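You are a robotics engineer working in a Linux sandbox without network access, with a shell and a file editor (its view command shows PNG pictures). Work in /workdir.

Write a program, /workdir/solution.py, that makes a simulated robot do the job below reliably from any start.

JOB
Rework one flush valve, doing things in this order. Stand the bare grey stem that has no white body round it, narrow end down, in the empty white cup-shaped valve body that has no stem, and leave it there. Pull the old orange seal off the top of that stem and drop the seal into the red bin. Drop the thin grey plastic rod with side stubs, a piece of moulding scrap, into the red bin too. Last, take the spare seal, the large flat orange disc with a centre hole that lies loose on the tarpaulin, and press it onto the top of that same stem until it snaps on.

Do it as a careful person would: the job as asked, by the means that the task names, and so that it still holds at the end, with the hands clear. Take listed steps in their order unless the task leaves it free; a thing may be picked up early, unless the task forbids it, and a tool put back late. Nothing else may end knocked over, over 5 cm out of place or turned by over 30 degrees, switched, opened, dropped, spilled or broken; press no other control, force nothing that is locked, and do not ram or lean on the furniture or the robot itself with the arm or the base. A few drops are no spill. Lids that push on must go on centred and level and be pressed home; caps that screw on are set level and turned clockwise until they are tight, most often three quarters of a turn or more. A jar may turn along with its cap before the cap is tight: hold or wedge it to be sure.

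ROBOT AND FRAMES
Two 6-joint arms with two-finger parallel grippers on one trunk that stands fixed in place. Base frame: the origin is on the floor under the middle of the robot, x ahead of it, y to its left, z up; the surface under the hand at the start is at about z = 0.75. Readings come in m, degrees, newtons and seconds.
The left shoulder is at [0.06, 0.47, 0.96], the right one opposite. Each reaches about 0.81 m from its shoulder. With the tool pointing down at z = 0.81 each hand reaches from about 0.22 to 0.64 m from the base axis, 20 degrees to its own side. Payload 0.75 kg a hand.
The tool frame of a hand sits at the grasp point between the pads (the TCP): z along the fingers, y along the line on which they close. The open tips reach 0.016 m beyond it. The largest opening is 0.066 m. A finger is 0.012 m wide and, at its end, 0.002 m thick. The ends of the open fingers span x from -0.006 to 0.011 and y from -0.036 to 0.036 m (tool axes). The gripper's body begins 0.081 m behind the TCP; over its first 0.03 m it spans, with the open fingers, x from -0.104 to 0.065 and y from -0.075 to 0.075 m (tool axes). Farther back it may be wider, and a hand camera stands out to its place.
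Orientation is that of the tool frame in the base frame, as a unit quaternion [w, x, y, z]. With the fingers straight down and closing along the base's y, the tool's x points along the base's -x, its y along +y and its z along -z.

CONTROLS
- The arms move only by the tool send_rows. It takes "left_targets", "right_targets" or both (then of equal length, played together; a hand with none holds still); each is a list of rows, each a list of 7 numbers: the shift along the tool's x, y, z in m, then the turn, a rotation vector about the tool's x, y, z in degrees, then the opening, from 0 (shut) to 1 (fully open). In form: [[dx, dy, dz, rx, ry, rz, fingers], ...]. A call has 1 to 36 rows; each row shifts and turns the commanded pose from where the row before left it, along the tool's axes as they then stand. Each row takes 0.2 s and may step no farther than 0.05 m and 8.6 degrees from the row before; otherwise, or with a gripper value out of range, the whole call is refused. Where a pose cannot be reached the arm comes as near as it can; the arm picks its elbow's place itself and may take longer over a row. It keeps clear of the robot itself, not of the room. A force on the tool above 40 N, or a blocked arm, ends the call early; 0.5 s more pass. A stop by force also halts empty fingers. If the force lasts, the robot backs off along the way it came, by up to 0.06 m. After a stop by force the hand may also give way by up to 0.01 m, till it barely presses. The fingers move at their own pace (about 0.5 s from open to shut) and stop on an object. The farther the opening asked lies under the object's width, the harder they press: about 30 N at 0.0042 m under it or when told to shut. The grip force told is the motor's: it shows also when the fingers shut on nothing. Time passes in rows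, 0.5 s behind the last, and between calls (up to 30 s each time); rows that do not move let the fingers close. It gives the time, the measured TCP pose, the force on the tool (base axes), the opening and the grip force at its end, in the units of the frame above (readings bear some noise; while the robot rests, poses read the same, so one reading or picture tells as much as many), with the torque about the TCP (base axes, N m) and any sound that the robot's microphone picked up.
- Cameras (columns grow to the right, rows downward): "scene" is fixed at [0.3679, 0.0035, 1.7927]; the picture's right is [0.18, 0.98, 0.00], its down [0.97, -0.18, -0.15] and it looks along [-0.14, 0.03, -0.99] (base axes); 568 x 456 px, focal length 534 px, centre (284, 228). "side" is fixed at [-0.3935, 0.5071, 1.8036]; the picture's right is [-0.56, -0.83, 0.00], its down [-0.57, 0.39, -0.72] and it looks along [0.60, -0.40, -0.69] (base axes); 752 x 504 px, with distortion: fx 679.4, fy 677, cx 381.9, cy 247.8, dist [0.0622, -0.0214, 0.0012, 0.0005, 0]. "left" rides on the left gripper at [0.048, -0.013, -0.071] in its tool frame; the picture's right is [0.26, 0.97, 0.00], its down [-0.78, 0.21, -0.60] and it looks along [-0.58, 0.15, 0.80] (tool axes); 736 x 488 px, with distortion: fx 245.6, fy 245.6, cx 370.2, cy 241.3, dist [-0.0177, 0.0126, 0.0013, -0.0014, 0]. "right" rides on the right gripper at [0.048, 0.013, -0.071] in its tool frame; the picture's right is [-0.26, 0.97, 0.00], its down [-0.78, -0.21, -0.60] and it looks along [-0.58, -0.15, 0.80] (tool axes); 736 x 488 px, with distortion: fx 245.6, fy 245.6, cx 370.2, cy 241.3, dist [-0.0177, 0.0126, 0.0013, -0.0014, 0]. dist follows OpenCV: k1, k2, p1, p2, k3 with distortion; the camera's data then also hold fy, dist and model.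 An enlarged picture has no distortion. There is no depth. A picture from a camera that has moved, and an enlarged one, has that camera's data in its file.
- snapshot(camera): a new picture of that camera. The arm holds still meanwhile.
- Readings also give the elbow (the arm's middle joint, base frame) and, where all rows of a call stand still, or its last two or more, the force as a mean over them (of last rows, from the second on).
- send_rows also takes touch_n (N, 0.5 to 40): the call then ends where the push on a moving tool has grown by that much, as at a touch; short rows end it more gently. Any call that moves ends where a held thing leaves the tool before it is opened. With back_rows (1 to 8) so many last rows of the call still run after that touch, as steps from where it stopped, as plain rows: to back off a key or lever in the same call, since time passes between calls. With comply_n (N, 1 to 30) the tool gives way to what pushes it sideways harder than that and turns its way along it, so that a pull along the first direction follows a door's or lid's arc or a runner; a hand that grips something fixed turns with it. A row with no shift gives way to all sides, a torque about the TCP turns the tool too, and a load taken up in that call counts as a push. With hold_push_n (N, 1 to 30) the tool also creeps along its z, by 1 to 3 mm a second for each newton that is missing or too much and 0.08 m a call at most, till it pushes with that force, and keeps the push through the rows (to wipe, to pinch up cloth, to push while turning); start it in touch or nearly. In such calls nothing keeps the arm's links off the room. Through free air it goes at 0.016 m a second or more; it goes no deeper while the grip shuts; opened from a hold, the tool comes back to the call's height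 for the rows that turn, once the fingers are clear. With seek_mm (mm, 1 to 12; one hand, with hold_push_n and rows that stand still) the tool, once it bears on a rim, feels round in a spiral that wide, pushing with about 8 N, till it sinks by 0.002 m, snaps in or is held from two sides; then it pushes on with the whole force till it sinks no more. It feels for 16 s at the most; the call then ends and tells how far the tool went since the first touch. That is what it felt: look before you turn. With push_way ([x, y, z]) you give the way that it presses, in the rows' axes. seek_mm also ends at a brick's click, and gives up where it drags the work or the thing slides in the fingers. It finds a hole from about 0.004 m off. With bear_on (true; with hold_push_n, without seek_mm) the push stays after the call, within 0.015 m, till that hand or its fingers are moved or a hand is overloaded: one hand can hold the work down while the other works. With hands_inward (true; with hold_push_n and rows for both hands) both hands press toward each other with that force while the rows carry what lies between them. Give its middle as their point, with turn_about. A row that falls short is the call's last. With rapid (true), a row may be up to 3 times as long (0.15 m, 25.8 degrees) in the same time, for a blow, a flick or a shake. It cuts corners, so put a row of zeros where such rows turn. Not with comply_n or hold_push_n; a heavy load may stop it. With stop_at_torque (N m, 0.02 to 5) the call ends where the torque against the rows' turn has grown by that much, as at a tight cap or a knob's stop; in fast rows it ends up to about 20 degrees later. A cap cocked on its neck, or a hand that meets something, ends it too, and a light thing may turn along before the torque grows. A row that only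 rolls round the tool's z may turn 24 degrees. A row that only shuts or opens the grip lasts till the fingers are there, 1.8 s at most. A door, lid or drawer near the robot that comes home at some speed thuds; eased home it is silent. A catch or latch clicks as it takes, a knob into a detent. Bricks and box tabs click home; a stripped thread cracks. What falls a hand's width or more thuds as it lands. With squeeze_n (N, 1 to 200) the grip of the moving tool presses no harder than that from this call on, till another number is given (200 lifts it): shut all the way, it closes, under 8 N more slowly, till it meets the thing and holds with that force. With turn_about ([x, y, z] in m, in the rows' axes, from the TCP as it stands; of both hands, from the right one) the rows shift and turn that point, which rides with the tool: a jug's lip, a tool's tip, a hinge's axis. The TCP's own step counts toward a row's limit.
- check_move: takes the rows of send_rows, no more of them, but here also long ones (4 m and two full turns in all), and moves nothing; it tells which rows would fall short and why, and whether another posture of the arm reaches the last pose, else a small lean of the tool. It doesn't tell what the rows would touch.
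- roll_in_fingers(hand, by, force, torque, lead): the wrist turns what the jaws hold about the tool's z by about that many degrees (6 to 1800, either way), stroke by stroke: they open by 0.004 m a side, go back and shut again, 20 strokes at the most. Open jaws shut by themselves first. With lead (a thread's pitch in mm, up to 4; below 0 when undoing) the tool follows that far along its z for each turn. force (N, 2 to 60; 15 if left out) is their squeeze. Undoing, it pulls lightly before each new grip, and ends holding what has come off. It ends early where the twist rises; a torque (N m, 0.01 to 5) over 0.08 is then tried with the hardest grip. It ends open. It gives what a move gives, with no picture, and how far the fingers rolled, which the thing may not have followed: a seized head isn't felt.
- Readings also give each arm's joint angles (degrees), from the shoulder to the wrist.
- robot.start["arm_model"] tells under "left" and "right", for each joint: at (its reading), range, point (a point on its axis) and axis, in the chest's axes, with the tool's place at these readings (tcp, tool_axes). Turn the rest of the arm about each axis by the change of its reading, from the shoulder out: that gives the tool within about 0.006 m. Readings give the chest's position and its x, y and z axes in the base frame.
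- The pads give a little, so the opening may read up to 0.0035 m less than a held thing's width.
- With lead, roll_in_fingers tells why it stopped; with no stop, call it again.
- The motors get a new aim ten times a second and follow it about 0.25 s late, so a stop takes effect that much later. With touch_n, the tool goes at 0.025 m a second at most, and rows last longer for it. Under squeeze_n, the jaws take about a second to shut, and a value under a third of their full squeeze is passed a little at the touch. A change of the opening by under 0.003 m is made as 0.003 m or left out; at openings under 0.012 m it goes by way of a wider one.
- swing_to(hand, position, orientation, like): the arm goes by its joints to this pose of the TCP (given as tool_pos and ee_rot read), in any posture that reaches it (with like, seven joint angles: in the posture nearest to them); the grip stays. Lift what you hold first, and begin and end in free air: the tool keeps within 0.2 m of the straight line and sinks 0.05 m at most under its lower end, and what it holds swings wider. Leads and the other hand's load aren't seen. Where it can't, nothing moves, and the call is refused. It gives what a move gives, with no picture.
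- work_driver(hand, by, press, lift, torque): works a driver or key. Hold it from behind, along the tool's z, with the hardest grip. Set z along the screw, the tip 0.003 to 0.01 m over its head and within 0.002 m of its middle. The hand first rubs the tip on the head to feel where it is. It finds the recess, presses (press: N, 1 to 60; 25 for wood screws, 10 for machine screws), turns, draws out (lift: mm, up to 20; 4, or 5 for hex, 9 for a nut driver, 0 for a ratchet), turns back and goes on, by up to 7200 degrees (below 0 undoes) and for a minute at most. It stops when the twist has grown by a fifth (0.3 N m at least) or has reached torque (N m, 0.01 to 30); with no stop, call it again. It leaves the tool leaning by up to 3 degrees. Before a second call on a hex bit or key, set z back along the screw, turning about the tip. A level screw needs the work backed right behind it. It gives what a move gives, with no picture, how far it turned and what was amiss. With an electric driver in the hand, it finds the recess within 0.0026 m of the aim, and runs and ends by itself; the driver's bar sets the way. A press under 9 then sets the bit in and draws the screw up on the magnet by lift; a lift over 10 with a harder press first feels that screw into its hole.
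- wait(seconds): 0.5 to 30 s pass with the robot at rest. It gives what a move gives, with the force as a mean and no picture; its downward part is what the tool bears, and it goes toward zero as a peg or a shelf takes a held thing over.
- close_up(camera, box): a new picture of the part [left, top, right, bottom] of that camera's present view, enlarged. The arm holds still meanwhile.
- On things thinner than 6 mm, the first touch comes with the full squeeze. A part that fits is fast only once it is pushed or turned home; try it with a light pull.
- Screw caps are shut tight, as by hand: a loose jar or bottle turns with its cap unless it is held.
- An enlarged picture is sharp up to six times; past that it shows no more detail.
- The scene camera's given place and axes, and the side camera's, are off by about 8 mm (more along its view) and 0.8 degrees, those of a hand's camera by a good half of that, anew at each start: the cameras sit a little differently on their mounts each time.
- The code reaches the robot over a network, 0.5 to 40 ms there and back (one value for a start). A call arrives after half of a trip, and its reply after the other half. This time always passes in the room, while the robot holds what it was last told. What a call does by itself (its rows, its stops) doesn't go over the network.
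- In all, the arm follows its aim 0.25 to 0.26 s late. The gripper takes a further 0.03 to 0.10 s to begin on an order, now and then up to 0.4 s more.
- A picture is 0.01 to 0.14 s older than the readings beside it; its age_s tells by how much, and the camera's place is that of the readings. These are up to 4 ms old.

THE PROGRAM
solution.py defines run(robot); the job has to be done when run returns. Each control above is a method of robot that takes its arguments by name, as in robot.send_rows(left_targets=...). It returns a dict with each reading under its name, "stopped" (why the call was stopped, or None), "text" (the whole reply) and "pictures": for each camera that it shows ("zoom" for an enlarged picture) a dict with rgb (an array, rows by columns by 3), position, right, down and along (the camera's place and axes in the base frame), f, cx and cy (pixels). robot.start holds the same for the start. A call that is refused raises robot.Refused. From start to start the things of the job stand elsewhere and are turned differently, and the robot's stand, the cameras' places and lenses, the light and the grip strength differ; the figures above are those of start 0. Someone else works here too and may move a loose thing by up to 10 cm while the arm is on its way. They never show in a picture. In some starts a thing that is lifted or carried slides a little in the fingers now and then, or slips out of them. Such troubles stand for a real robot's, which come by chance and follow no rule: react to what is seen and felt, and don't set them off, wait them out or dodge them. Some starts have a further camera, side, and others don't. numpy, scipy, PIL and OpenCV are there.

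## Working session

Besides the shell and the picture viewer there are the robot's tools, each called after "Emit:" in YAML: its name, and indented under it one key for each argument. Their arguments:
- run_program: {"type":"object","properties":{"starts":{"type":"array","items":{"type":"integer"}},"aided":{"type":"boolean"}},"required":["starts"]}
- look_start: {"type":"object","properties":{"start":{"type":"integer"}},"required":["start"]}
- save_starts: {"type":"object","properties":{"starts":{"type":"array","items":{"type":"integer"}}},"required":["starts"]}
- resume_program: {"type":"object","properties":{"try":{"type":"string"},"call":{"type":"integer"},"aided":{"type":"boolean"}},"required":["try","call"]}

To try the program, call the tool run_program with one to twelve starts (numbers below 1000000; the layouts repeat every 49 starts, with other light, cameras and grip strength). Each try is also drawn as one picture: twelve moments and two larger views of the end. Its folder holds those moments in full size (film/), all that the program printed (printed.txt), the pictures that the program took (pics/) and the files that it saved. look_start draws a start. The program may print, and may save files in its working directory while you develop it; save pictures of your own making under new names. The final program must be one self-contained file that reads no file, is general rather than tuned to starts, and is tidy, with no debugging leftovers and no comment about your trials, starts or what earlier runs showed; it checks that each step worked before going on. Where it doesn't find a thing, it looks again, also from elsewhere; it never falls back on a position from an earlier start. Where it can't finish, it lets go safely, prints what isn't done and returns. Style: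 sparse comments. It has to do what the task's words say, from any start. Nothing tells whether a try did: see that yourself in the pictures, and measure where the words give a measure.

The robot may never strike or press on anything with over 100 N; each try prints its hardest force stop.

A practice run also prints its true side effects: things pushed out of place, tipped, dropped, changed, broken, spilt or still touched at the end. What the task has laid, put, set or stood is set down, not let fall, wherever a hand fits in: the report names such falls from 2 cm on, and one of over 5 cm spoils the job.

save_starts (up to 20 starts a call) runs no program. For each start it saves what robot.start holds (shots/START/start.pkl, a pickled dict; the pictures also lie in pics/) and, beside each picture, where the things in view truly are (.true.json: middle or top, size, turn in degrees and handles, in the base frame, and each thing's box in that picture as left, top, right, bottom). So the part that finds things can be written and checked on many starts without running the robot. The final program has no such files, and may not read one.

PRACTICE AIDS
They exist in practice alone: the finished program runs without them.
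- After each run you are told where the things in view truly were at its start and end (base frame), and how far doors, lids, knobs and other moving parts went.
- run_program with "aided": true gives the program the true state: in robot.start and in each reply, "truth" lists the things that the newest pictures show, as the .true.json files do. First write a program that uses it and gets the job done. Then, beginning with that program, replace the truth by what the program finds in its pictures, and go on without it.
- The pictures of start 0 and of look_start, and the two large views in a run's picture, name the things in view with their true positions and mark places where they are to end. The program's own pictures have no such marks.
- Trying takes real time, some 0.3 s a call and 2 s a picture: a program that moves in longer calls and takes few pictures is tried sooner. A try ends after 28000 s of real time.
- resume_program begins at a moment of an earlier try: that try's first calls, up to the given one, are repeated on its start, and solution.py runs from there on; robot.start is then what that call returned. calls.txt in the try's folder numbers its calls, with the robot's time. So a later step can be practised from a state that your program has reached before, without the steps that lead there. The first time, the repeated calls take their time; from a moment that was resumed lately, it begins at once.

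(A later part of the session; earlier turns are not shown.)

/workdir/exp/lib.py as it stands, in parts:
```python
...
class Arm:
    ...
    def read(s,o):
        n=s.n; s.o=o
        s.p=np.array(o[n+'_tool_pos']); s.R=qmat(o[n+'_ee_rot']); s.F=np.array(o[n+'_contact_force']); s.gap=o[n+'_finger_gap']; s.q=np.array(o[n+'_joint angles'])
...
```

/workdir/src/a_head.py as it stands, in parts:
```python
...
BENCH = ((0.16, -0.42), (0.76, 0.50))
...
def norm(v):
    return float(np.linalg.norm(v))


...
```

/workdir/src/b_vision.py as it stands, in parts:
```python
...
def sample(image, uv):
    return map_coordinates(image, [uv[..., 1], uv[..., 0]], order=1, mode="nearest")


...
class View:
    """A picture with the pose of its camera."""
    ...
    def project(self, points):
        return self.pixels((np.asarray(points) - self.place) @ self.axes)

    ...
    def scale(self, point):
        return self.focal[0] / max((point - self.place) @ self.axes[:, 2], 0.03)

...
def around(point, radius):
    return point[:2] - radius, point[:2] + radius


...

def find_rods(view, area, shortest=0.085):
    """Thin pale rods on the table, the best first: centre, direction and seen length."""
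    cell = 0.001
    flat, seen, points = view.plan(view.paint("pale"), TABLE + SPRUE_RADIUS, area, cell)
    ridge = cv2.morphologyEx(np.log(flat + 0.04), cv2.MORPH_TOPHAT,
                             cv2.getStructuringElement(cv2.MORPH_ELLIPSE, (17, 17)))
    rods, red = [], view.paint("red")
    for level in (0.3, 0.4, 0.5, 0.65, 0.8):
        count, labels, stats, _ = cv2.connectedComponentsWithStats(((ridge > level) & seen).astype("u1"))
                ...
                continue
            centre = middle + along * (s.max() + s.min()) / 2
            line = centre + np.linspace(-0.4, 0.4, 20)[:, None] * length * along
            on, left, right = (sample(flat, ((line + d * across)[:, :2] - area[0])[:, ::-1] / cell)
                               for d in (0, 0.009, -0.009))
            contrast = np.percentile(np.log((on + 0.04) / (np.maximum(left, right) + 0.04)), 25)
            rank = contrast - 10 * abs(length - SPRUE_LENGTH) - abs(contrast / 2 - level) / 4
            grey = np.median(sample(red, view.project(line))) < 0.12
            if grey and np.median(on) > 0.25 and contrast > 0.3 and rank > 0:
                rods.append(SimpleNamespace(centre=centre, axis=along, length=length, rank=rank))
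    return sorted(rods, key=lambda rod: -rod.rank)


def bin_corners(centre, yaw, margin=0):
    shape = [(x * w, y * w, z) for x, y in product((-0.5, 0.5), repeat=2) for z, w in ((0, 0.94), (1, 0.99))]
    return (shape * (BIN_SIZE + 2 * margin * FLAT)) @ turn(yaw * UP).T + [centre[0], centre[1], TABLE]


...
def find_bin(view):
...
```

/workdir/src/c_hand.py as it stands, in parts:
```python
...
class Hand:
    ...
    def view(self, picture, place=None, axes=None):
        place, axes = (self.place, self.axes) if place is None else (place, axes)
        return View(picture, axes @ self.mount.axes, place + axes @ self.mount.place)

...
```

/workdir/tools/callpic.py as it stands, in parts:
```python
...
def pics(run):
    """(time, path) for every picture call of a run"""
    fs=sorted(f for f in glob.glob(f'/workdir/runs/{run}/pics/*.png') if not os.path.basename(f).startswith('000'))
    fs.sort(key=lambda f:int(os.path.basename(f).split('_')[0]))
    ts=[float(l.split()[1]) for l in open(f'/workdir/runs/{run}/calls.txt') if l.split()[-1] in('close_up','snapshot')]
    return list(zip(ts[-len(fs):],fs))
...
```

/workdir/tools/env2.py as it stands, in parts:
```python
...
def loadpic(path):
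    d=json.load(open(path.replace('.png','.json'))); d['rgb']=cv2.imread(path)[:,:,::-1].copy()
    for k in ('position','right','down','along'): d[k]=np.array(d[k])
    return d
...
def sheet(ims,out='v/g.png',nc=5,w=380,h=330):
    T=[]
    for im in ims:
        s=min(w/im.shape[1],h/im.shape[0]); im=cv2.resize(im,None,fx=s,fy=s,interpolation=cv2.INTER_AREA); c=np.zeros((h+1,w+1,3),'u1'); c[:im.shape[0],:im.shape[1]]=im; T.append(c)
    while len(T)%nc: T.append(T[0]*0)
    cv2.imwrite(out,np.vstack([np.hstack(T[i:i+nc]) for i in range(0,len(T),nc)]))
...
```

Emit:
run_program:
  starts: [1272,1273,1274,1275,1276,1277,1278,1279,1280,1281,1282,1283]

```text
start 1272: the program ran to its end; ended at 381 s after 434 calls; force stops 0; side effects: none; picture: runs/080_start1272/film.png
truly, at the start (base frame, m): pull-out valve stem middle [0.48, 0.03, 0.869], turned -90.0 degrees; take-apart flush valve middle [0.4, 0.17, 0.809], turned -90.0 degrees; orange seal middle [0.48, 0.03, 0.985], turned -90.0 degrees; reject bin middle [0.37, -0.22, 0.812], turned 0.0 degrees; plastic sprue middle [0.319, 0.043, 0.753], turned -55.0 degrees; rubber washer middle [0.557, -0.186, 0.778], turned 122.0 degrees; rubber washer middle [0.577, -0.163, 0.79], turned 25.0 degrees; rubber washer middle [0.564, -0.192, 0.778], turned 87.0 degrees; rubber washer middle [0.588, -0.154, 0.789], turned 144.0 degrees
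truly, at the end (base frame, m): pull-out valve stem middle [0.403, 0.17, 0.869], turned -85.0 degrees; take-apart flush valve middle [0.403, 0.17, 0.809], turned -90.0 degrees; orange seal middle [0.382, -0.226, 0.756], turned -110.0 degrees; reject bin middle [0.37, -0.22, 0.812], turned 0.0 degrees; plastic sprue middle [0.437, -0.176, 0.757], turned -76.0 degrees; spare seal middle [0.403, 0.17, 0.985], turned -53.0 degrees; finished flush valve middle [0.478, 0.577, 0.809], turned -170.0 degrees; valve stem middle [0.473, 0.571, 0.807], slid to 0.0015 (shut 0.0, open -0.032); rubber washer middle [0.48, 0.694, 0.87], turned -111.0 degrees; valve base middle [0.483, 0.693, 0.872], turned -111.0 degrees; valve base middle [0.532, 0.648, 0.837], turned -170.0 degrees; rubber washer middle [0.53, 0.645, 0.836], turned -170.0 degrees; valve stem middle [0.398, 0.735, 0.827], slid to -0.0023 (shut 0.0, open -0.032)
truly, parts that move: valve stem slides from 0 (shut) to -32 (open) mm: 1.5 at the start, -2.3 to 1.5 on the way, -2.3 at the end
Done.

start 1273: the program ran to its end; ended at 425 s after 450 calls; force stops 0; side effects: none; picture: runs/080_start1273/film.png
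truly, at the start (base frame, m): pull-out valve stem middle [0.43, 0.08, 0.869], turned -90.0 degrees; take-apart flush valve middle [0.35, 0.22, 0.809], turned -90.0 degrees; orange seal middle [0.43, 0.08, 0.985], turned -90.0 degrees; reject bin middle [0.32, -0.17, 0.812], turned 0.0 degrees; plastic sprue middle [0.371, 0.004, 0.753], turned 164.0 degrees; rubber washer middle [0.507, -0.136, 0.778], turned 122.0 degrees; rubber washer middle [0.527, -0.113, 0.79], turned 25.0 degrees; spare seal middle [0.5, 0.2, 0.752], turned -90.0 degrees; rubber washer middle [0.514, -0.142, 0.778], turned 87.0 degrees; rubber washer middle [0.538, -0.104, 0.789], turned 144.0 degrees; rubber washer middle [0.521, -0.152, 0.779], turned 82.0 degrees; rubber washer middle [0.527, -0.16, 0.779], turned -179.0 degrees; rubber washer middle [0.536, -0.173, 0.778], turned -121.0 degrees; rubber washer middle [0.589, -0.134, 0.806], turned -51.0 degrees; rubber washer middle [0.548, -0.183, 0.776], turned -64.0 degrees; rubber washer middle [0.562, -0.139, 0.774], turned -118.0 degrees
truly, at the end (base frame, m): pull-out valve stem middle [0.352, 0.225, 0.869], turned -84.0 degrees; take-apart flush valve middle [0.351, 0.224, 0.809], turned -95.0 degrees; orange seal middle [0.317, -0.136, 0.756], turned -108.0 degrees; reject bin middle [0.32, -0.17, 0.813], turned 0.0 degrees; plastic sprue middle [0.371, 0.004, 0.753], turned 164.0 degrees; finished flush valve middle [0.428, 0.627, 0.809], turned -170.0 degrees; valve stem middle [0.423, 0.621, 0.807], slid to 0.0015 (shut 0.0, open -0.032); valve base middle [0.547, -0.347, 0.784], turned 131.0 degrees
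truly, parts that move: valve stem slides from 0 (shut) to -32 (open) mm: 1.5 at the start, -2.3 to 1.5 on the way, 1.5 at the end
Trouble: there is no room to take the sprue.
Trouble: the sprue can't be found.
Trouble: the sprue is not where it was.
Trouble: the sprue can't be found.
Trouble: the sprue can't be found.
Trouble: the sprue can't be found.
Trouble: the sprue can't be found.
Trouble: the sprue can't be found.
Trouble: the sprue can't be found.
Trouble: the sprue is not where it was.
Trouble: the sprue can't be found.
Trouble: the sprue can't be found.
Not done: dropping the sprue into the bin; pressing the spare seal on.

start 1274: the program ran to its end; ended at 417 s after 506 calls; force stops 0; side effects: none; picture: runs/080_start1274/film.png
truly, at the start (base frame, m): pull-out valve stem middle [0.43, 0.13, 0.869], turned -90.0 degrees; take-apart flush valve middle [0.35, 0.27, 0.809], turned -90.0 degrees; orange seal middle [0.43, 0.13, 0.985], turned -90.0 degrees; reject bin middle [0.32, -0.12, 0.812], turned 0.0 degrees; plastic sprue middle [0.235, 0.135, 0.753], turned 142.0 degrees; rubber washer middle [0.507, -0.086, 0.778], turned 122.0 degrees; rubber washer middle [0.527, -0.063, 0.79], turned 25.0 degrees; rubber washer middle [0.514, -0.092, 0.778], turned 87.0 degrees; rubber washer middle [0.538, -0.054, 0.789], turned 144.0 degrees; rubber washer middle [0.521, -0.102, 0.779], turned 82.0 degrees; rubber washer middle [0.527, -0.11, 0.779], turned -179.0 degrees; rubber washer middle [0.536, -0.123, 0.778], turned -121.0 degrees; rubber washer middle [0.589, -0.084, 0.806], turned -51.0 degrees; rubber washer middle [0.548, -0.133, 0.776], turned -64.0 degrees; rubber washer middle [0.562, -0.089, 0.774], turned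 -118.0 degrees; spare seal middle [0.5, 0.25, 0.752], turned -90.0 degrees
truly, at the end (base frame, m): pull-out valve stem middle [0.351, 0.272, 0.869], turned -84.0 degrees; take-apart flush valve middle [0.35, 0.272, 0.809], turned -95.0 degrees; orange seal middle [0.322, -0.082, 0.756], turned -105.0 degrees; reject bin middle [0.32, -0.12, 0.812], turned 0.0 degrees; plastic sprue middle [0.333, -0.097, 0.761], turned 88.0 degrees; spare seal middle [0.351, 0.272, 0.985], turned -128.0 degrees; finished flush valve middle [0.428, 0.677, 0.809], turned -170.0 degrees; valve stem middle [0.423, 0.671, 0.807], slid to 0.0015 (shut 0.0, open -0.032)
truly, parts that move: valve stem slides from 0 (shut) to -32 (open) mm: 1.5 at the start, 0.4 to 1.5 on the way, 1.5 at the end
Done.

start 1275: the program ran to its end; ended at 415 s after 479 calls; force stops 0; side effects: none; picture: runs/080_start1275/film.png
truly, at the start (base frame, m): pull-out valve stem middle [0.43, 0.13, 0.869], turned -90.0 degrees; take-apart flush valve middle [0.35, 0.27, 0.809], turned -90.0 degrees; orange seal middle [0.43, 0.13, 0.985], turned -90.0 degrees; reject bin middle [0.32, -0.12, 0.812], turned 0.0 degrees; plastic sprue middle [0.249, 0.179, 0.753], turned 6.0 degrees; rubber washer middle [0.527, -0.063, 0.79], turned 25.0 degrees; rubber washer middle [0.507, -0.086, 0.778], turned 122.0 degrees; rubber washer middle [0.514, -0.092, 0.778], turned 87.0 degrees; rubber washer middle [0.538, -0.054, 0.789], turned 144.0 degrees; rubber washer middle [0.521, -0.102, 0.779], turned 82.0 degrees; rubber washer middle [0.527, -0.11, 0.779], turned -179.0 degrees; rubber washer middle [0.536, -0.123, 0.778], turned -121.0 degrees; rubber washer middle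 [0.589, -0.084, 0.806], turned -51.0 degrees; rubber washer middle [0.548, -0.133, 0.776], turned -64.0 degrees; rubber washer middle [0.562, -0.089, 0.774], turned -118.0 degrees; rubber washer middle [0.562, -0.051, 0.753], turned -99.0 degrees
truly, at the end (base frame, m): pull-out valve stem middle [0.348, 0.27, 0.869], turned -80.0 degrees; take-apart flush valve middle [0.349, 0.271, 0.809], turned -92.0 degrees; orange seal middle [0.296, -0.104, 0.756], turned -106.0 degrees; reject bin middle [0.32, -0.12, 0.812], turned 0.0 degrees; plastic sprue middle [0.367, -0.054, 0.757], turned 146.0 degrees; spare seal middle [0.348, 0.27, 0.985], turned -136.0 degrees; finished flush valve middle [0.428, 0.677, 0.809], turned -170.0 degrees; valve stem middle [0.423, 0.671, 0.807], slid to 0.0015 (shut 0.0, open -0.032)
truly, parts that move: valve stem slides from 0 (shut) to -32 (open) mm: 1.5 at the start, 0.4 to 1.5 on the way, 1.5 at the end
Done.

start 1276: the program ran to its end; ended at 432 s after 491 calls; force stops 0; side effects: none; picture: runs/080_start1276/film.png
truly, at the start (base frame, m): pull-out valve stem middle [0.43, 0.13, 0.869], turned -90.0 degrees; take-apart flush valve middle [0.35, 0.27, 0.809], turned -90.0 degrees; orange seal middle [0.43, 0.13, 0.985], turned -90.0 degrees; reject bin middle [0.32, -0.12, 0.812], turned 0.0 degrees; plastic sprue middle [0.288, 0.199, 0.753], turned 179.0 degrees; spare seal middle [0.5, 0.25, 0.752], turned -90.0 degrees; rubber washer middle [0.507, -0.086, 0.778], turned 122.0 degrees; rubber washer middle [0.527, -0.063, 0.79], turned 25.0 degrees; rubber washer middle [0.514, -0.092, 0.778], turned 87.0 degrees; rubber washer middle [0.538, -0.054, 0.789], turned 144.0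 degrees; rubber washer middle [0.521, -0.102, 0.779], turned 82.0 degrees; rubber washer middle [0.527, -0.11, 0.779], turned -179.0 degrees; rubber washer middle [0.536, -0.123, 0.778], turned -121.0 degrees; rubber washer middle [0.589, -0.084, 0.806], turned -51.0 degrees; rubber washer middle [0.548, -0.133, 0.776], turned -64.0 degrees; rubber washer middle [0.562, -0.089, 0.774], turned -118.0 degrees
truly, at the end (base frame, m): pull-out valve stem middle [0.353, 0.277, 0.869], turned -82.0 degrees; take-apart flush valve middle [0.353, 0.276, 0.809], turned -93.0 degrees; orange seal middle [0.313, -0.095, 0.756], turned -107.0 degrees; reject bin middle [0.32, -0.12, 0.813], turned 0.0 degrees; plastic sprue middle [0.306, -0.086, 0.761], turned 115.0 degrees; spare seal middle [0.353, 0.277, 0.985], turned -93.0 degrees; finished flush valve middle [0.428, 0.677, 0.809], turned -170.0 degrees; valve stem middle [0.423, 0.671, 0.807], slid to 0.0015 (shut 0.0, open -0.032)
truly, parts that move: valve stem slides from 0 (shut) to -32 (open) mm: 1.5 at the start, 0.4 to 1.5 on the way, 1.5 at the end
Done.

start 1277: the program ran to its end; ended at 408 s after 488 calls; force stops 0; side effects: none; picture: runs/080_start1277/film.png
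truly, at the start (base frame, m): pull-out valve stem middle [0.43, 0.08, 0.869], turned -90.0 degrees; take-apart flush valve middle [0.35, 0.22, 0.809], turned -90.0 degrees; orange seal middle [0.43, 0.08, 0.985], turned -90.0 degrees; reject bin middle [0.32, -0.17, 0.812], turned 0.0 degrees; plastic sprue middle [0.252, 0.022, 0.753], turned -112.0 degrees; spare seal middle [0.5, 0.2, 0.752], turned -90.0 degrees; rubber washer middle [0.527, -0.113, 0.79], turned 25.0 degrees; rubber washer middle [0.507, -0.136, 0.778], turned 122.0 degrees; rubber washer middle [0.514, -0.142, 0.778], turned 87.0 degrees; rubber washer middle [0.538, -0.104, 0.789], turned 144.0 degrees; rubber washer middle [0.521, -0.152, 0.779], turned 82.0 degrees; rubber washer middle [0.527, -0.16, 0.779], turned -179.0 degrees; rubber washer middle [0.536, -0.173, 0.778], turned -121.0 degrees; rubber washer middle [0.589, -0.134, 0.806], turned -51.0 degrees; rubber washer middle [0.548, -0.183, 0.776], turned -64.0 degrees; rubber washer middle [0.562, -0.139, 0.774], turned -118.0 degrees
truly, at the end (base frame, m): pull-out valve stem middle [0.346, 0.22, 0.869], turned -84.0 degrees; take-apart flush valve middle [0.346, 0.219, 0.809], turned -95.0 degrees; orange seal middle [0.292, -0.144, 0.756], turned -108.0 degrees; reject bin middle [0.32, -0.17, 0.812], turned 0.0 degrees; plastic sprue middle [0.299, -0.125, 0.761], turned -45.0 degrees; spare seal middle [0.346, 0.22, 0.985], turned -139.0 degrees; finished flush valve middle [0.428, 0.627, 0.809], turned -170.0 degrees; valve stem middle [0.423, 0.621, 0.807], slid to 0.0015 (shut 0.0, open -0.032); rubber washer middle [0.43, 0.744, 0.87], turned -111.0 degrees; valve base middle [0.433, 0.743, 0.872], turned -111.0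 degrees; valve base middle [0.482, 0.698, 0.837], turned -170.0 degrees; valve base middle [0.547, -0.347, 0.784], turned 131.0 degrees
truly, parts that move: valve stem slides from 0 (shut) to -32 (open) mm: 1.5 at the start, 0.4 to 1.5 on the way, 1.5 at the end
Done.

start 1278: the program ran to its end; ended at 443 s after 548 calls; force stops 0; side effects: none; picture: runs/080_start1278/film.png
truly, at the start (base frame, m): pull-out valve stem middle [0.43, 0.13, 0.869], turned -90.0 degrees; take-apart flush valve middle [0.35, 0.27, 0.809], turned -90.0 degrees; orange seal middle [0.43, 0.13, 0.985], turned -90.0 degrees; reject bin middle [0.32, -0.12, 0.812], turned 0.0 degrees; plastic sprue middle [0.327, 0.143, 0.753], turned -32.0 degrees; spare seal middle [0.5, 0.25, 0.752], turned -90.0 degrees
truly, at the end (base frame, m): pull-out valve stem middle [0.354, 0.271, 0.869], turned -81.0 degrees; take-apart flush valve middle [0.354, 0.272, 0.809], turned -92.0 degrees; orange seal middle [0.308, -0.08, 0.756], turned -105.0 degrees; reject bin middle [0.32, -0.12, 0.812], turned 0.0 degrees; plastic sprue middle [0.263, -0.126, 0.757], turned -54.0 degrees; spare seal middle [0.354, 0.271, 0.985], turned -159.0 degrees; finished flush valve middle [0.428, 0.677, 0.809], turned -170.0 degrees; valve stem middle [0.423, 0.671, 0.807], slid to 0.0015 (shut 0.0, open -0.032)
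truly, parts that move: valve stem slides from 0 (shut) to -32 (open) mm: 1.5 at the start, 0.4 to 1.5 on the way, 1.5 at the end
Done.

start 1279: the program ran to its end; ended at 462 s after 535 calls; force stops 0; side effects: none; picture: runs/080_start1279/film.png
truly, at the start (base frame, m): pull-out valve stem middle [0.43, 0.13, 0.869], turned -90.0 degrees; take-apart flush valve middle [0.35, 0.27, 0.809], turned -90.0 degrees; orange seal middle [0.43, 0.13, 0.985], turned -90.0 degrees; reject bin middle [0.32, -0.12, 0.812], turned 0.0 degrees; plastic sprue middle [0.311, 0.034, 0.753], turned 177.0 degrees; spare seal middle [0.5, 0.25, 0.752], turned -90.0 degrees
truly, at the end (base frame, m): pull-out valve stem middle [0.349, 0.273, 0.869], turned -81.0 degrees; take-apart flush valve middle [0.349, 0.272, 0.809], turned -93.0 degrees; orange seal middle [0.296, -0.1, 0.756], turned -104.0 degrees; reject bin middle [0.32, -0.12, 0.812], turned 0.0 degrees; plastic sprue middle [0.333, -0.104, 0.757], turned -100.0 degrees; spare seal middle [0.349, 0.273, 0.985], turned -97.0 degrees; finished flush valve middle [0.428, 0.677, 0.809], turned -170.0 degrees; valve stem middle [0.423, 0.671, 0.807], slid to 0.0015 (shut 0.0, open -0.032)
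truly, parts that move: valve stem slides from 0 (shut) to -32 (open) mm: 1.5 at the start, 1.5 to 1.5 on the way, 1.5 at the end
Trouble: the sprue had to be raked into the open first.
Done.

start 1280: the program ran to its end; ended at 372 s after 422 calls; force stops 0; side effects: none; picture: runs/080_start1280/film.png
truly, at the start (base frame, m): pull-out valve stem middle [0.43, 0.08, 0.869], turned -90.0 degrees; take-apart flush valve middle [0.35, 0.22, 0.809], turned -90.0 degrees; orange seal middle [0.43, 0.08, 0.985], turned -90.0 degrees; reject bin middle [0.32, -0.17, 0.812], turned 0.0 degrees; plastic sprue middle [0.343, 0.084, 0.753], turned 146.0 degrees; rubber washer middle [0.527, -0.113, 0.79], turned 25.0 degrees; rubber washer middle [0.507, -0.136, 0.778], turned 122.0 degrees; rubber washer middle [0.538, -0.105, 0.789], turned 144.0 degrees; spare seal middle [0.5, 0.2, 0.752], turned -90.0 degrees; rubber washer middle [0.514, -0.142, 0.778], turned 87.0 degrees; rubber washer middle [0.521, -0.152, 0.779], turned 82.0 degrees; rubber washer middle [0.527, -0.161, 0.779], turned -179.0 degrees; rubber washer middle [0.536, -0.173, 0.778], turned -121.0 degrees; rubber washer middle [0.589, -0.134, 0.806], turned -51.0 degrees; rubber washer middle [0.562, -0.139, 0.774], turned -118.0 degrees; rubber washer middle [0.548, -0.183, 0.776], turned -64.0 degrees
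truly, at the end (base frame, m): pull-out valve stem middle [0.35, 0.225, 0.869], turned -86.0 degrees; take-apart flush valve middle [0.35, 0.224, 0.809], turned -98.0 degrees; orange seal middle [0.307, -0.13, 0.756], turned -109.0 degrees; reject bin middle [0.32, -0.17, 0.812], turned 0.0 degrees; plastic sprue middle [0.345, -0.11, 0.757], turned 160.0 degrees; spare seal middle [0.35, 0.225, 0.985], turned -144.0 degrees; finished flush valve middle [0.428, 0.627, 0.809], turned -170.0 degrees; valve stem middle [0.423, 0.621, 0.807], slid to 0.0015 (shut 0.0, open -0.032); rubber washer middle [0.43, 0.744, 0.87], turned -111.0 degrees; valve base middle [0.433, 0.742, 0.872], turned -111.0 degrees; valve base middle [0.482, 0.697, 0.837], turned -170.0 degrees; valve base middle [0.547, -0.347, 0.784], turned 131.0 degrees; rubber washer middle [0.541, 0.607, 0.789], turned 146.0 degrees
truly, parts that move: valve stem slides from 0 (shut) to -32 (open) mm: 1.5 at the start, 0.4 to 1.5 on the way, 1.5 at the end
Done.

start 1281: the program ran to its end; ended at 381 s after 437 calls; force stops 0; side effects: none; picture: runs/080_start1281/film.png
truly, at the start (base frame, m): pull-out valve stem middle [0.43, 0.08, 0.869], turned -90.0 degrees; take-apart flush valve middle [0.35, 0.22, 0.809], turned -90.0 degrees; orange seal middle [0.43, 0.08, 0.985], turned -90.0 degrees; reject bin middle [0.32, -0.17, 0.812], turned 0.0 degrees; plastic sprue middle [0.24, 0.099, 0.753], turned 4.0 degrees; spare seal middle [0.5, 0.2, 0.752], turned -90.0 degrees; rubber washer middle [0.527, -0.113, 0.79], turned 25.0 degrees; rubber washer middle [0.507, -0.136, 0.778], turned 122.0 degrees; rubber washer middle [0.514, -0.142, 0.778], turned 87.0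 degrees; rubber washer middle [0.538, -0.104, 0.789], turned 144.0 degrees; rubber washer middle [0.521, -0.152, 0.779], turned 82.0 degrees; rubber washer middle [0.527, -0.16, 0.779], turned -179.0 degrees; rubber washer middle [0.536, -0.173, 0.778], turned -121.0 degrees; rubber washer middle [0.589, -0.134, 0.806], turned -51.0 degrees; rubber washer middle [0.548, -0.183, 0.776], turned -64.0 degrees; rubber washer middle [0.562, -0.139, 0.774], turned -118.0 degrees
truly, at the end (base frame, m): pull-out valve stem middle [0.348, 0.224, 0.869], turned -82.0 degrees; take-apart flush valve middle [0.348, 0.223, 0.809], turned -94.0 degrees; orange seal middle [0.29, -0.138, 0.756], turned -109.0 degrees; reject bin middle [0.32, -0.17, 0.812], turned 0.0 degrees; plastic sprue middle [0.284, -0.14, 0.761], turned 115.0 degrees; spare seal middle [0.348, 0.224, 0.985], turned -145.0 degrees; finished flush valve middle [0.428, 0.627, 0.809], turned -170.0 degrees; valve stem middle [0.423, 0.621, 0.807], slid to 0.0015 (shut 0.0, open -0.032); rubber washer middle [0.43, 0.744, 0.87], turned -111.0 degrees; valve base middle [0.433, 0.743, 0.872], turned -111.0 degrees; valve base middle [0.547, -0.347, 0.784], turned 131.0 degrees
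truly, parts that move: valve stem slides from 0 (shut) to -32 (open) mm: 1.5 at the start, 0.4 to 1.5 on the way, 1.5 at the end
Done.

start 1282: the program ran to its end; ended at 572 s after 686 calls; force stops 0; side effects: none; picture: runs/080_start1282/film.png
truly, at the start (base frame, m): pull-out valve stem middle [0.53, 0.08, 0.869], turned -90.0 degrees; take-apart flush valve middle [0.45, 0.22, 0.809], turned -90.0 degrees; orange seal middle [0.53, 0.08, 0.985], turned -90.0 degrees; reject bin middle [0.42, -0.17, 0.812], turned 0.0 degrees; plastic sprue middle [0.378, 0.021, 0.753], turned -100.0 degrees; spare seal middle [0.6, 0.2, 0.752], turned -90.0 degrees
truly, at the end (base frame, m): pull-out valve stem middle [0.447, 0.22, 0.869], turned -85.0 degrees; take-apart flush valve middle [0.446, 0.22, 0.809], turned -96.0 degrees; orange seal middle [0.392, -0.143, 0.756], turned -103.0 degrees; reject bin middle [0.42, -0.17, 0.812], turned 0.0 degrees; plastic sprue middle [0.386, -0.131, 0.761], turned -61.0 degrees; spare seal middle [0.447, 0.22, 0.985], turned -103.0 degrees
truly, parts that move: valve stem slides from 0 (shut) to -32 (open) mm: 1.5 at the start, 0.4 to 1.5 on the way, 1.5 at the end
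Done.

start 1283: the program ran to its end; ended at 433 s after 479 calls; force stops 0; side effects: none; picture: runs/080_start1283/film.png
truly, at the start (base frame, m): pull-out valve stem middle [0.43, 0.08, 0.869], turned -90.0 degrees; take-apart flush valve middle [0.35, 0.22, 0.809], turned -90.0 degrees; orange seal middle [0.43, 0.08, 0.985], turned -90.0 degrees; reject bin middle [0.32, -0.17, 0.812], turned 0.0 degrees; plastic sprue middle [0.237, 0.098, 0.753], turned -73.0 degrees; rubber washer middle [0.507, -0.136, 0.778], turned 122.0 degrees; rubber washer middle [0.527, -0.113, 0.79], turned 25.0 degrees; rubber washer middle [0.514, -0.142, 0.778], turned 87.0 degrees; rubber washer middle [0.538, -0.105, 0.789], turned 144.0 degrees; rubber washer middle [0.521, -0.152, 0.779], turned 82.0 degrees; rubber washer middle [0.527, -0.161, 0.779], turned -179.0 degrees; spare seal middle [0.5, 0.2, 0.752], turned -90.0 degrees; rubber washer middle [0.536, -0.173, 0.778], turned -121.0 degrees; rubber washer middle [0.589, -0.134, 0.806], turned -51.0 degrees; rubber washer middle [0.548, -0.183, 0.776], turned -64.0 degrees; rubber washer middle [0.562, -0.139, 0.774], turned -118.0 degrees
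truly, at the end (base frame, m): pull-out valve stem middle [0.346, 0.223, 0.869], turned -87.0 degrees; take-apart flush valve middle [0.347, 0.222, 0.809], turned -97.0 degrees; orange seal middle [0.328, -0.148, 0.756], turned -111.0 degrees; reject bin middle [0.32, -0.17, 0.812], turned 0.0 degrees; plastic sprue middle [0.343, -0.197, 0.757], turned -133.0 degrees; spare seal middle [0.346, 0.223, 0.985], turned -121.0 degrees; finished flush valve middle [0.428, 0.627, 0.809], turned -170.0 degrees; valve stem middle [0.423, 0.621, 0.807], slid to 0.0015 (shut 0.0, open -0.032); rubber washer middle [0.43, 0.744, 0.87], turned -111.0 degrees; valve base middle [0.433, 0.742, 0.872], turned -111.0 degrees; valve base middle [0.482, 0.697, 0.837], turned -170.0 degrees; valve base middle [0.547, -0.347, 0.784], turned 131.0 degrees
truly, parts that move: valve stem slides from 0 (shut) to -32 (open) mm: 1.5 at the start, 0.4 to 1.5 on the way, 1.5 at the end
Trouble: the stem is not where it was.
Done.
```

```bash
cd /workdir && ls runs | awk -F_start '{ if ($2!="" && $2%49==48) print }'; ls runs/080_start1273/pics | tail -90 | tr '\n' ' '; cat tools/callpic.py; cat tools/env2.py | head -60; grep -n "snapshot" runs/080_start1273/calls.txt | head -24 | tr '\n' ';'
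```

```text
042_start1077
043_start1126
080_start1273
395_left.json 395_left.png 397_scene.json 397_scene.png 398_side.json 398_side.png 400_left.json 400_left.png 402_left.json 402_left.png 404_left.json 404_left.png 407_left.json 407_left.png 409_scene.json 409_scene.png 411_left.json 411_left.png 413_scene.json 413_scene.png 414_side.json 414_side.png 416_left.json 416_left.png 418_left.json 418_left.png 420_left.json 420_left.png 422_left.json 422_left.png 426_scene.json 426_scene.png 427_scene.json 427_scene.png 428_side.json 428_side.png 430_left.json 430_left.png 432_left.json 432_left.png 434_left.json 434_left.png 436_left.json 436_left.png 438_left.json 438_left.png 441_side.json 441_side.png 442_side.json 442_side.png 444_left.json 444_left.png 447_left.json 447_left.png 449_left.json 449_left.png 451_zoom.json 451_zoom.png 454_left.json 454_left.png 456_left.json 456_left.png 458_left.json 458_left.png 460_left.json 460_left.png 462_left.json 462_left.png 464_left.json 464_left.png 467_scene.json 467_scene.png 468_side.json 468_side.png 471_left.json 471_left.png 473_left.json 473_left.png 475_left.json 475_left.png 477_left.json 477_left.png 479_left.json 479_left.png 481_scene.json 481_scene.png 482_side.json 482_side.png 484_left.json 484_left.png import sys,glob,os
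def pics(run):
    """(time, path) for every picture call of a run"""
    fs=sorted(f for f in glob.glob(f'/workdir/runs/{run}/pics/*.png') if not os.path.basename(f).startswith('000'))
    fs.sort(key=lambda f:int(os.path.basename(f).split('_')[0]))
    ts=[float(l.split()[1]) for l in open(f'/workdir/runs/{run}/calls.txt') if l.split()[-1] in('close_up','snapshot')]
    return list(zip(ts[-len(fs):],fs))
def at(run,t): return [f for tt,f in pics(run) if abs(tt-t)<.06]
if __name__=='__main__':
    out=[]
    for a in sys.argv[1:]:
        if '_' in a: run=a
        else: out+=at(run,float(a))
    print(*out)
def near(run,t):
    return min(pics(run),key=lambda p:abs(p[0]-t)+(0 if 'zoom' in p[1] else 5))[1]
import os,json,pickle,glob,sys
sys.path.insert(0,'/workdir')
for _f in sorted(glob.glob('/workdir/src/[a-y]_*.py')): exec(open(_f).read())
np.set_printoptions(precision=4,suppress=True,linewidth=200)
from tools.spr import things
def loadpic(path):
    d=json.load(open(path.replace('.png','.json'))); d['rgb']=cv2.imread(path)[:,:,::-1].copy()
    for k in ('position','right','down','along'): d[k]=np.array(d[k])
    return d
def draw(v,*uvs):
    im=v.rgb[:,:,::-1].copy()
    for uv in uvs:
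        for u in np.reshape(uv,(-1,2)): cv2.circle(im,(int(round(u[0]*8)),int(round(u[1]*8))),8,(0,255,0),-1,cv2.LINE_AA,3)
    return im
def sheet(ims,out='v/g.png',nc=5,w=380,h=330):
    T=[]
    for im in ims:
        s=min(w/im.shape[1],h/im.shape[0]); im=cv2.resize(im,None,fx=s,fy=s,interpolation=cv2.INTER_AREA); c=np.zeros((h+1,w+1,3),'u1'); c[:im.shape[0],:im.shape[1]]=im; T.append(c)
    while len(T)%nc: T.append(T[0]*0)
    cv2.imwrite(out,np.vstack([np.hstack(T[i:i+nc]) for i in range(0,len(T),nc)]))
def start(s): return pickle.load(open(f'/workdir/shots/{s}/start.pkl','rb'))
15:15 18.0 s snapshot;16:16 18.9 s snapshot;24:24 25.5 s snapshot;43:43 48.4 s snapshot;95:95 89.0 s snapshot;96:96 89.1 s snapshot;97:97 91.0 s snapshot;220:220 194.7 s snapshot;224:224 201.6 s snapshot;271:271 238.1 s snapshot;272:272 238.2 s snapshot;273:273 238.9 s snapshot;275:275 241.2 s snapshot;280:280 247.8 s snapshot;281:281 247.9 s snapshot;282:282 248.7 s snapshot;284:284 251.0 s snapshot;286:286 252.9 s snapshot;288:288 255.4 s snapshot;290:290 257.6 s snapshot;292:292 260.4 s snapshot;295:295 263.4 s snapshot;296:296 263.5 s snapshot;298:298 265.8 s snapshot;
```

View /workdir/runs/080_start1273/film.png

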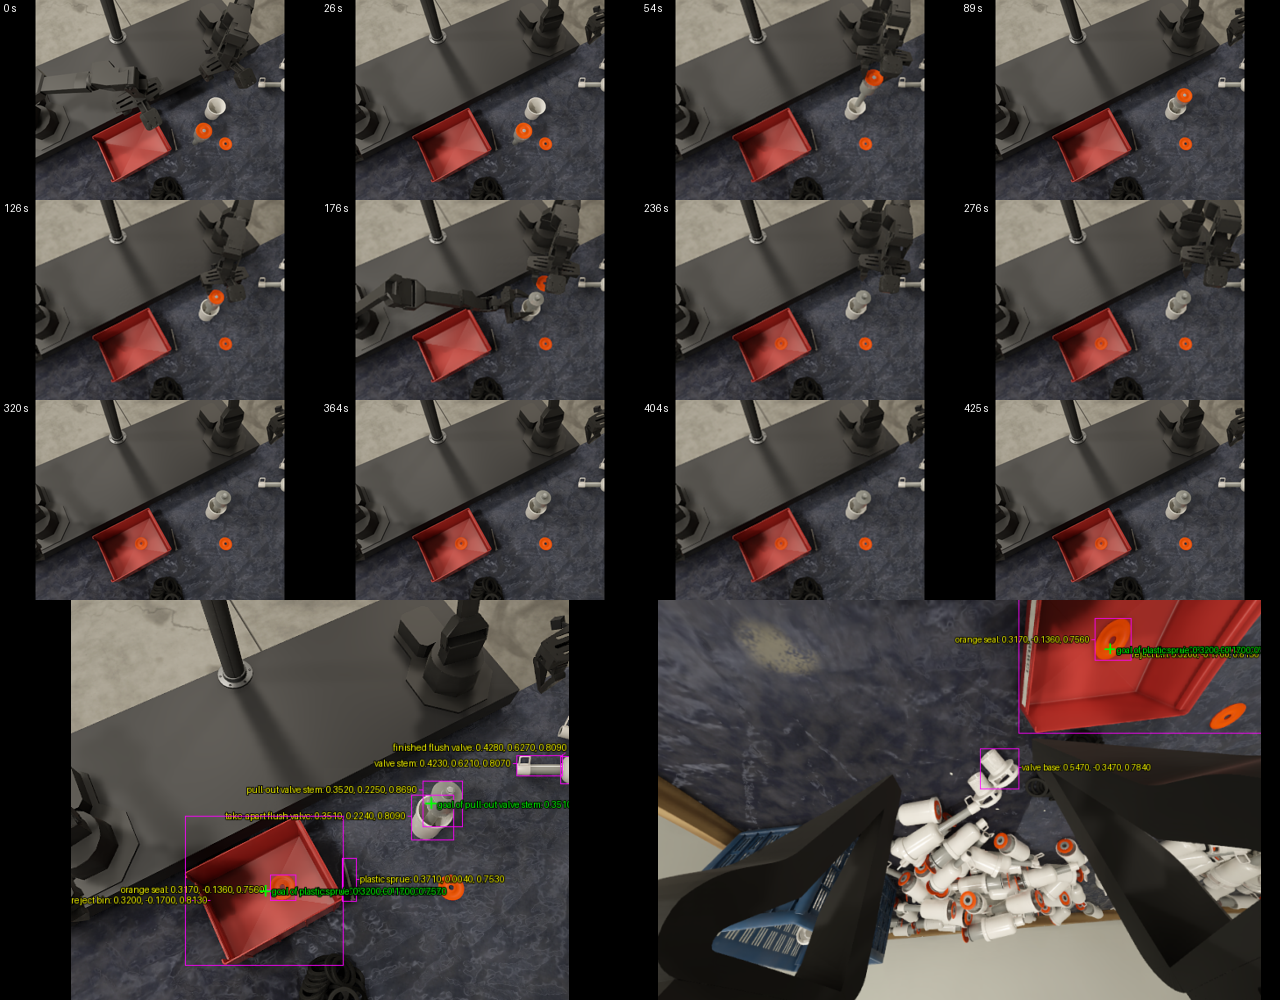

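```bash
cd /workdir && python3 - <<'E'
exec(open('tools/env2.py').read())
from tools.callpic import pics
ps=[(t,f) for t,f in pics('080_start1273') if 237<t<275]
ims=[]
true=np.array([0.371,0.004,0.753])
for t,f in ps:
    v=View(loadpic(f))
    rods=find_rods(v,BENCH) if 'zoom' not in f else find_rods(v,around(true,0.12),0.04)
    print(t,os.path.basename(f),[(np.round(r.centre,3).tolist(),round(r.length,3),round(r.rank,2)) for r in rods[:3]])
    u=v.project(true); s=int(0.16*v.scale(true))
    im=v.rgb[:,:,::-1]
    x0,y0=max(0,int(u[0]-s)),max(0,int(u[1]-s))
    c=im[y0:int(u[1]+s),x0:int(u[0]+s)]
    if c.size: 
        c=cv2.resize(c,None,fx=3,fy=3,interpolation=cv2.INTER_CUBIC); cv2.putText(c,os.path.basename(f),(5,25),0,0.8,(0,255,0),2); ims.append(c)
sheet(ims[:12],nc=4,w=330,h=330)
E
```

```text
238.1 301_scene.png []
238.2 302_scene.png []
238.9 303_side.png []
241.2 305_left.png [([0.376, 0.036, 0.753], np.float64(0.099), np.float64(0.84)), ([0.376, 0.036, 0.753], np.float64(0.097), np.float64(0.83)), ([0.375, 0.036, 0.753], np.float64(0.096), np.float64(0.79))]
243.6 307_zoom.png [([0.385, 0.017, 0.753], np.float64(0.101), np.float64(0.88)), ([0.385, 0.017, 0.753], np.float64(0.102), np.float64(0.87)), ([0.385, 0.017, 0.753], np.float64(0.101), np.float64(0.85))]
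247.8 310_scene.png []
247.9 311_scene.png []
248.7 312_side.png []
251.0 314_left.png []
252.9 316_left.png []
255.4 318_left.png []
257.6 320_left.png []
260.4 322_left.png []
263.4 326_side.png []
263.5 327_side.png []
265.8 329_left.png []
267.4 331_left.png []
269.9 333_left.png []
272.1 335_zoom.png []
```

View /workdir/v/g.png

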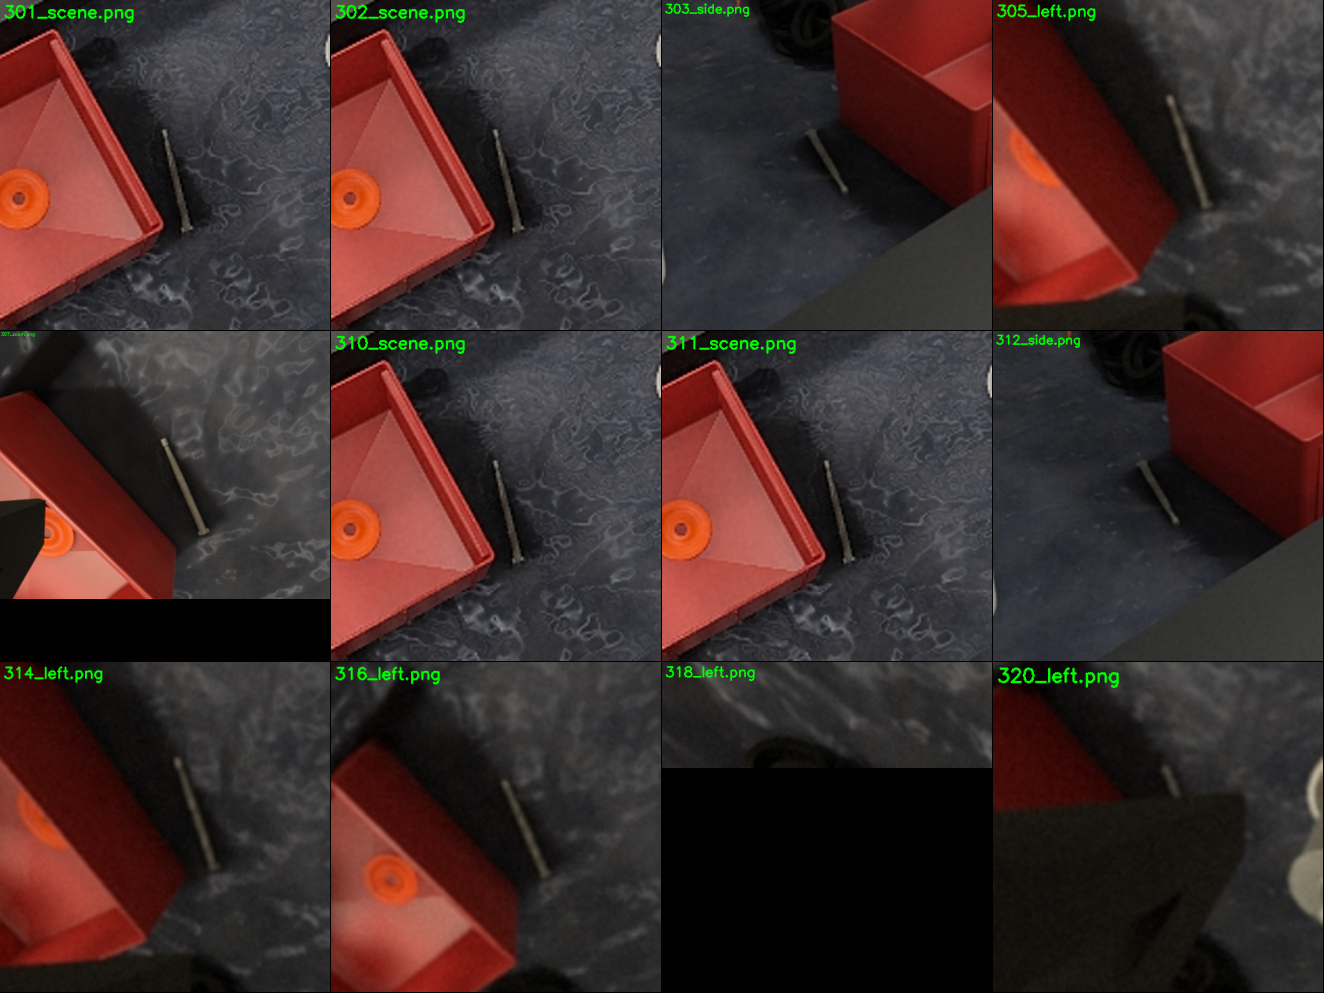

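```bash
cd /workdir && cat tools/spr.py | head -30; ls tools tests | tr '\n' ' '; python3 - <<'E'
exec(open('tools/env2.py').read())
import inspect
src=open('src/b_vision.py').read()
a=src.index('def find_rods'); b=src.index('def bin_corners')
s=src[a:b].replace("            if grey and np.median(on) > 0.25","            if norm(centre-true)<0.045: print('  lvl',level,'len %.3f on %.2f red %.2f contrast %.2f rank %.2f'%(length,np.median(on),np.median(sample(red, view.project(line))),contrast,rank))\n            if grey and np.median(on) > 0.25")
exec(s)
true=np.array([0.371,0.004,0.753])
for n in ('301_scene','303_side','305_left','314_left','316_left','335_zoom'):
    v=View(loadpic(f'runs/080_start1273/pics/{n}.png'))
    print(n); find_rods(v,BENCH)
    b=find_bin(v); print('  bin',b and (b.centre,round(b.yaw,2),round(b.fit,2)))
E
```

```text
import json,glob,numpy as np
def things(s):
    T={}
    for f in glob.glob(f'shots/{s}/pics/*.true.json'):
        for t in json.load(open(f))['things']: T.setdefault(t['name'],t)
    return T
if __name__=='__main__':
  for s in range(49):
    T=things(s)
    if 'plastic sprue' not in T: print(s,'none'); continue
    p=np.array(T['plastic sprue']['centre'][:2]); y=T['plastic sprue']['yaw']; b=np.array(T['reject bin']['centre'][:2]); c=np.array(T['take-apart flush valve']['centre'][:2]); st=np.array(T['pull-out valve stem']['centre'][:2])
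    db=np.linalg.norm(np.maximum(abs(p-b)-[.1,.13],0))
    print(s,'spr',p,int(y),'bin %.0f cup %.0f stem %.0f  L %.2f R %.2f'%(db*1e3,np.linalg.norm(p-c)*1e3,np.linalg.norm(p-st)*1e3,np.linalg.norm(p-[.06,.47]),np.linalg.norm(p-[.06,-.47])),'cup',c)
tests: askew.py crowd.py inserts.py landings.py slide_log.py slides.py slides_high.py  tools: a4.py callpic.py depth.py ed.py env.py env2.py fing_fit.py fl_set.py grid.py land.py land2.py layouts.py mont.py names.py peg_set.py pegenv.py pegset.py spr.py st.py state.py t_fl.py t_peg.py t_peg3.py t_plan.py t_plan2.py t_plan3.py t_plan4.py t_plan5.py t_plan6.py t_round.py t_spr.py tally.sh 301_scene
  lvl 0.4 len 0.100 on 0.22 red 0.05 contrast 0.58 rank 0.54
  lvl 0.5 len 0.100 on 0.22 red 0.05 contrast 0.58 rank 0.51
  lvl 0.65 len 0.099 on 0.21 red 0.05 contrast 0.55 rank 0.45
  lvl 0.8 len 0.088 on 0.22 red 0.06 contrast 0.65 rank 0.43
  bin (array([ 0.3308, -0.1672,  0.75  ]), np.float64(-0.02), np.float64(1.0))
303_side
  lvl 0.3 len 0.105 on 0.18 red 0.03 contrast 0.85 rank 0.76
  lvl 0.4 len 0.103 on 0.18 red 0.03 contrast 0.86 rank 0.81
  lvl 0.5 len 0.097 on 0.18 red 0.03 contrast 0.87 rank 0.84
  lvl 0.65 len 0.095 on 0.18 red 0.03 contrast 0.88 rank 0.79
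  lvl 0.8 len 0.092 on 0.18 red 0.03 contrast 0.89 rank 0.73
  bin (array([ 0.3312, -0.1776,  0.75  ]), np.float64(0.02), np.float64(0.88))
305_left
  lvl 0.3 len 0.099 on 0.26 red 0.05 contrast 0.88 rank 0.84
  lvl 0.4 len 0.097 on 0.26 red 0.05 contrast 0.85 rank 0.83
  lvl 0.5 len 0.096 on 0.26 red 0.05 contrast 0.83 rank 0.79
  bin (array([ 0.3219, -0.1336,  0.75  ]), np.float64(0.0), np.float64(0.6))
314_left
  lvl 0.3 len 0.099 on 0.20 red 0.05 contrast 0.90 rank 0.86
  lvl 0.4 len 0.097 on 0.20 red 0.05 contrast 0.90 rank 0.87
  bin (array([ 0.3223, -0.1338,  0.75  ]), np.float64(0.0), np.float64(0.62))
316_left
  lvl 0.3 len 0.102 on 0.21 red 0.05 contrast 0.81 rank 0.75
  lvl 0.4 len 0.101 on 0.21 red 0.05 contrast 0.80 rank 0.79
  lvl 0.5 len 0.099 on 0.21 red 0.05 contrast 0.80 rank 0.77
  bin (array([ 0.3294, -0.1489,  0.75  ]), np.float64(-0.03), np.float64(0.76))
335_zoom
  bin None
```

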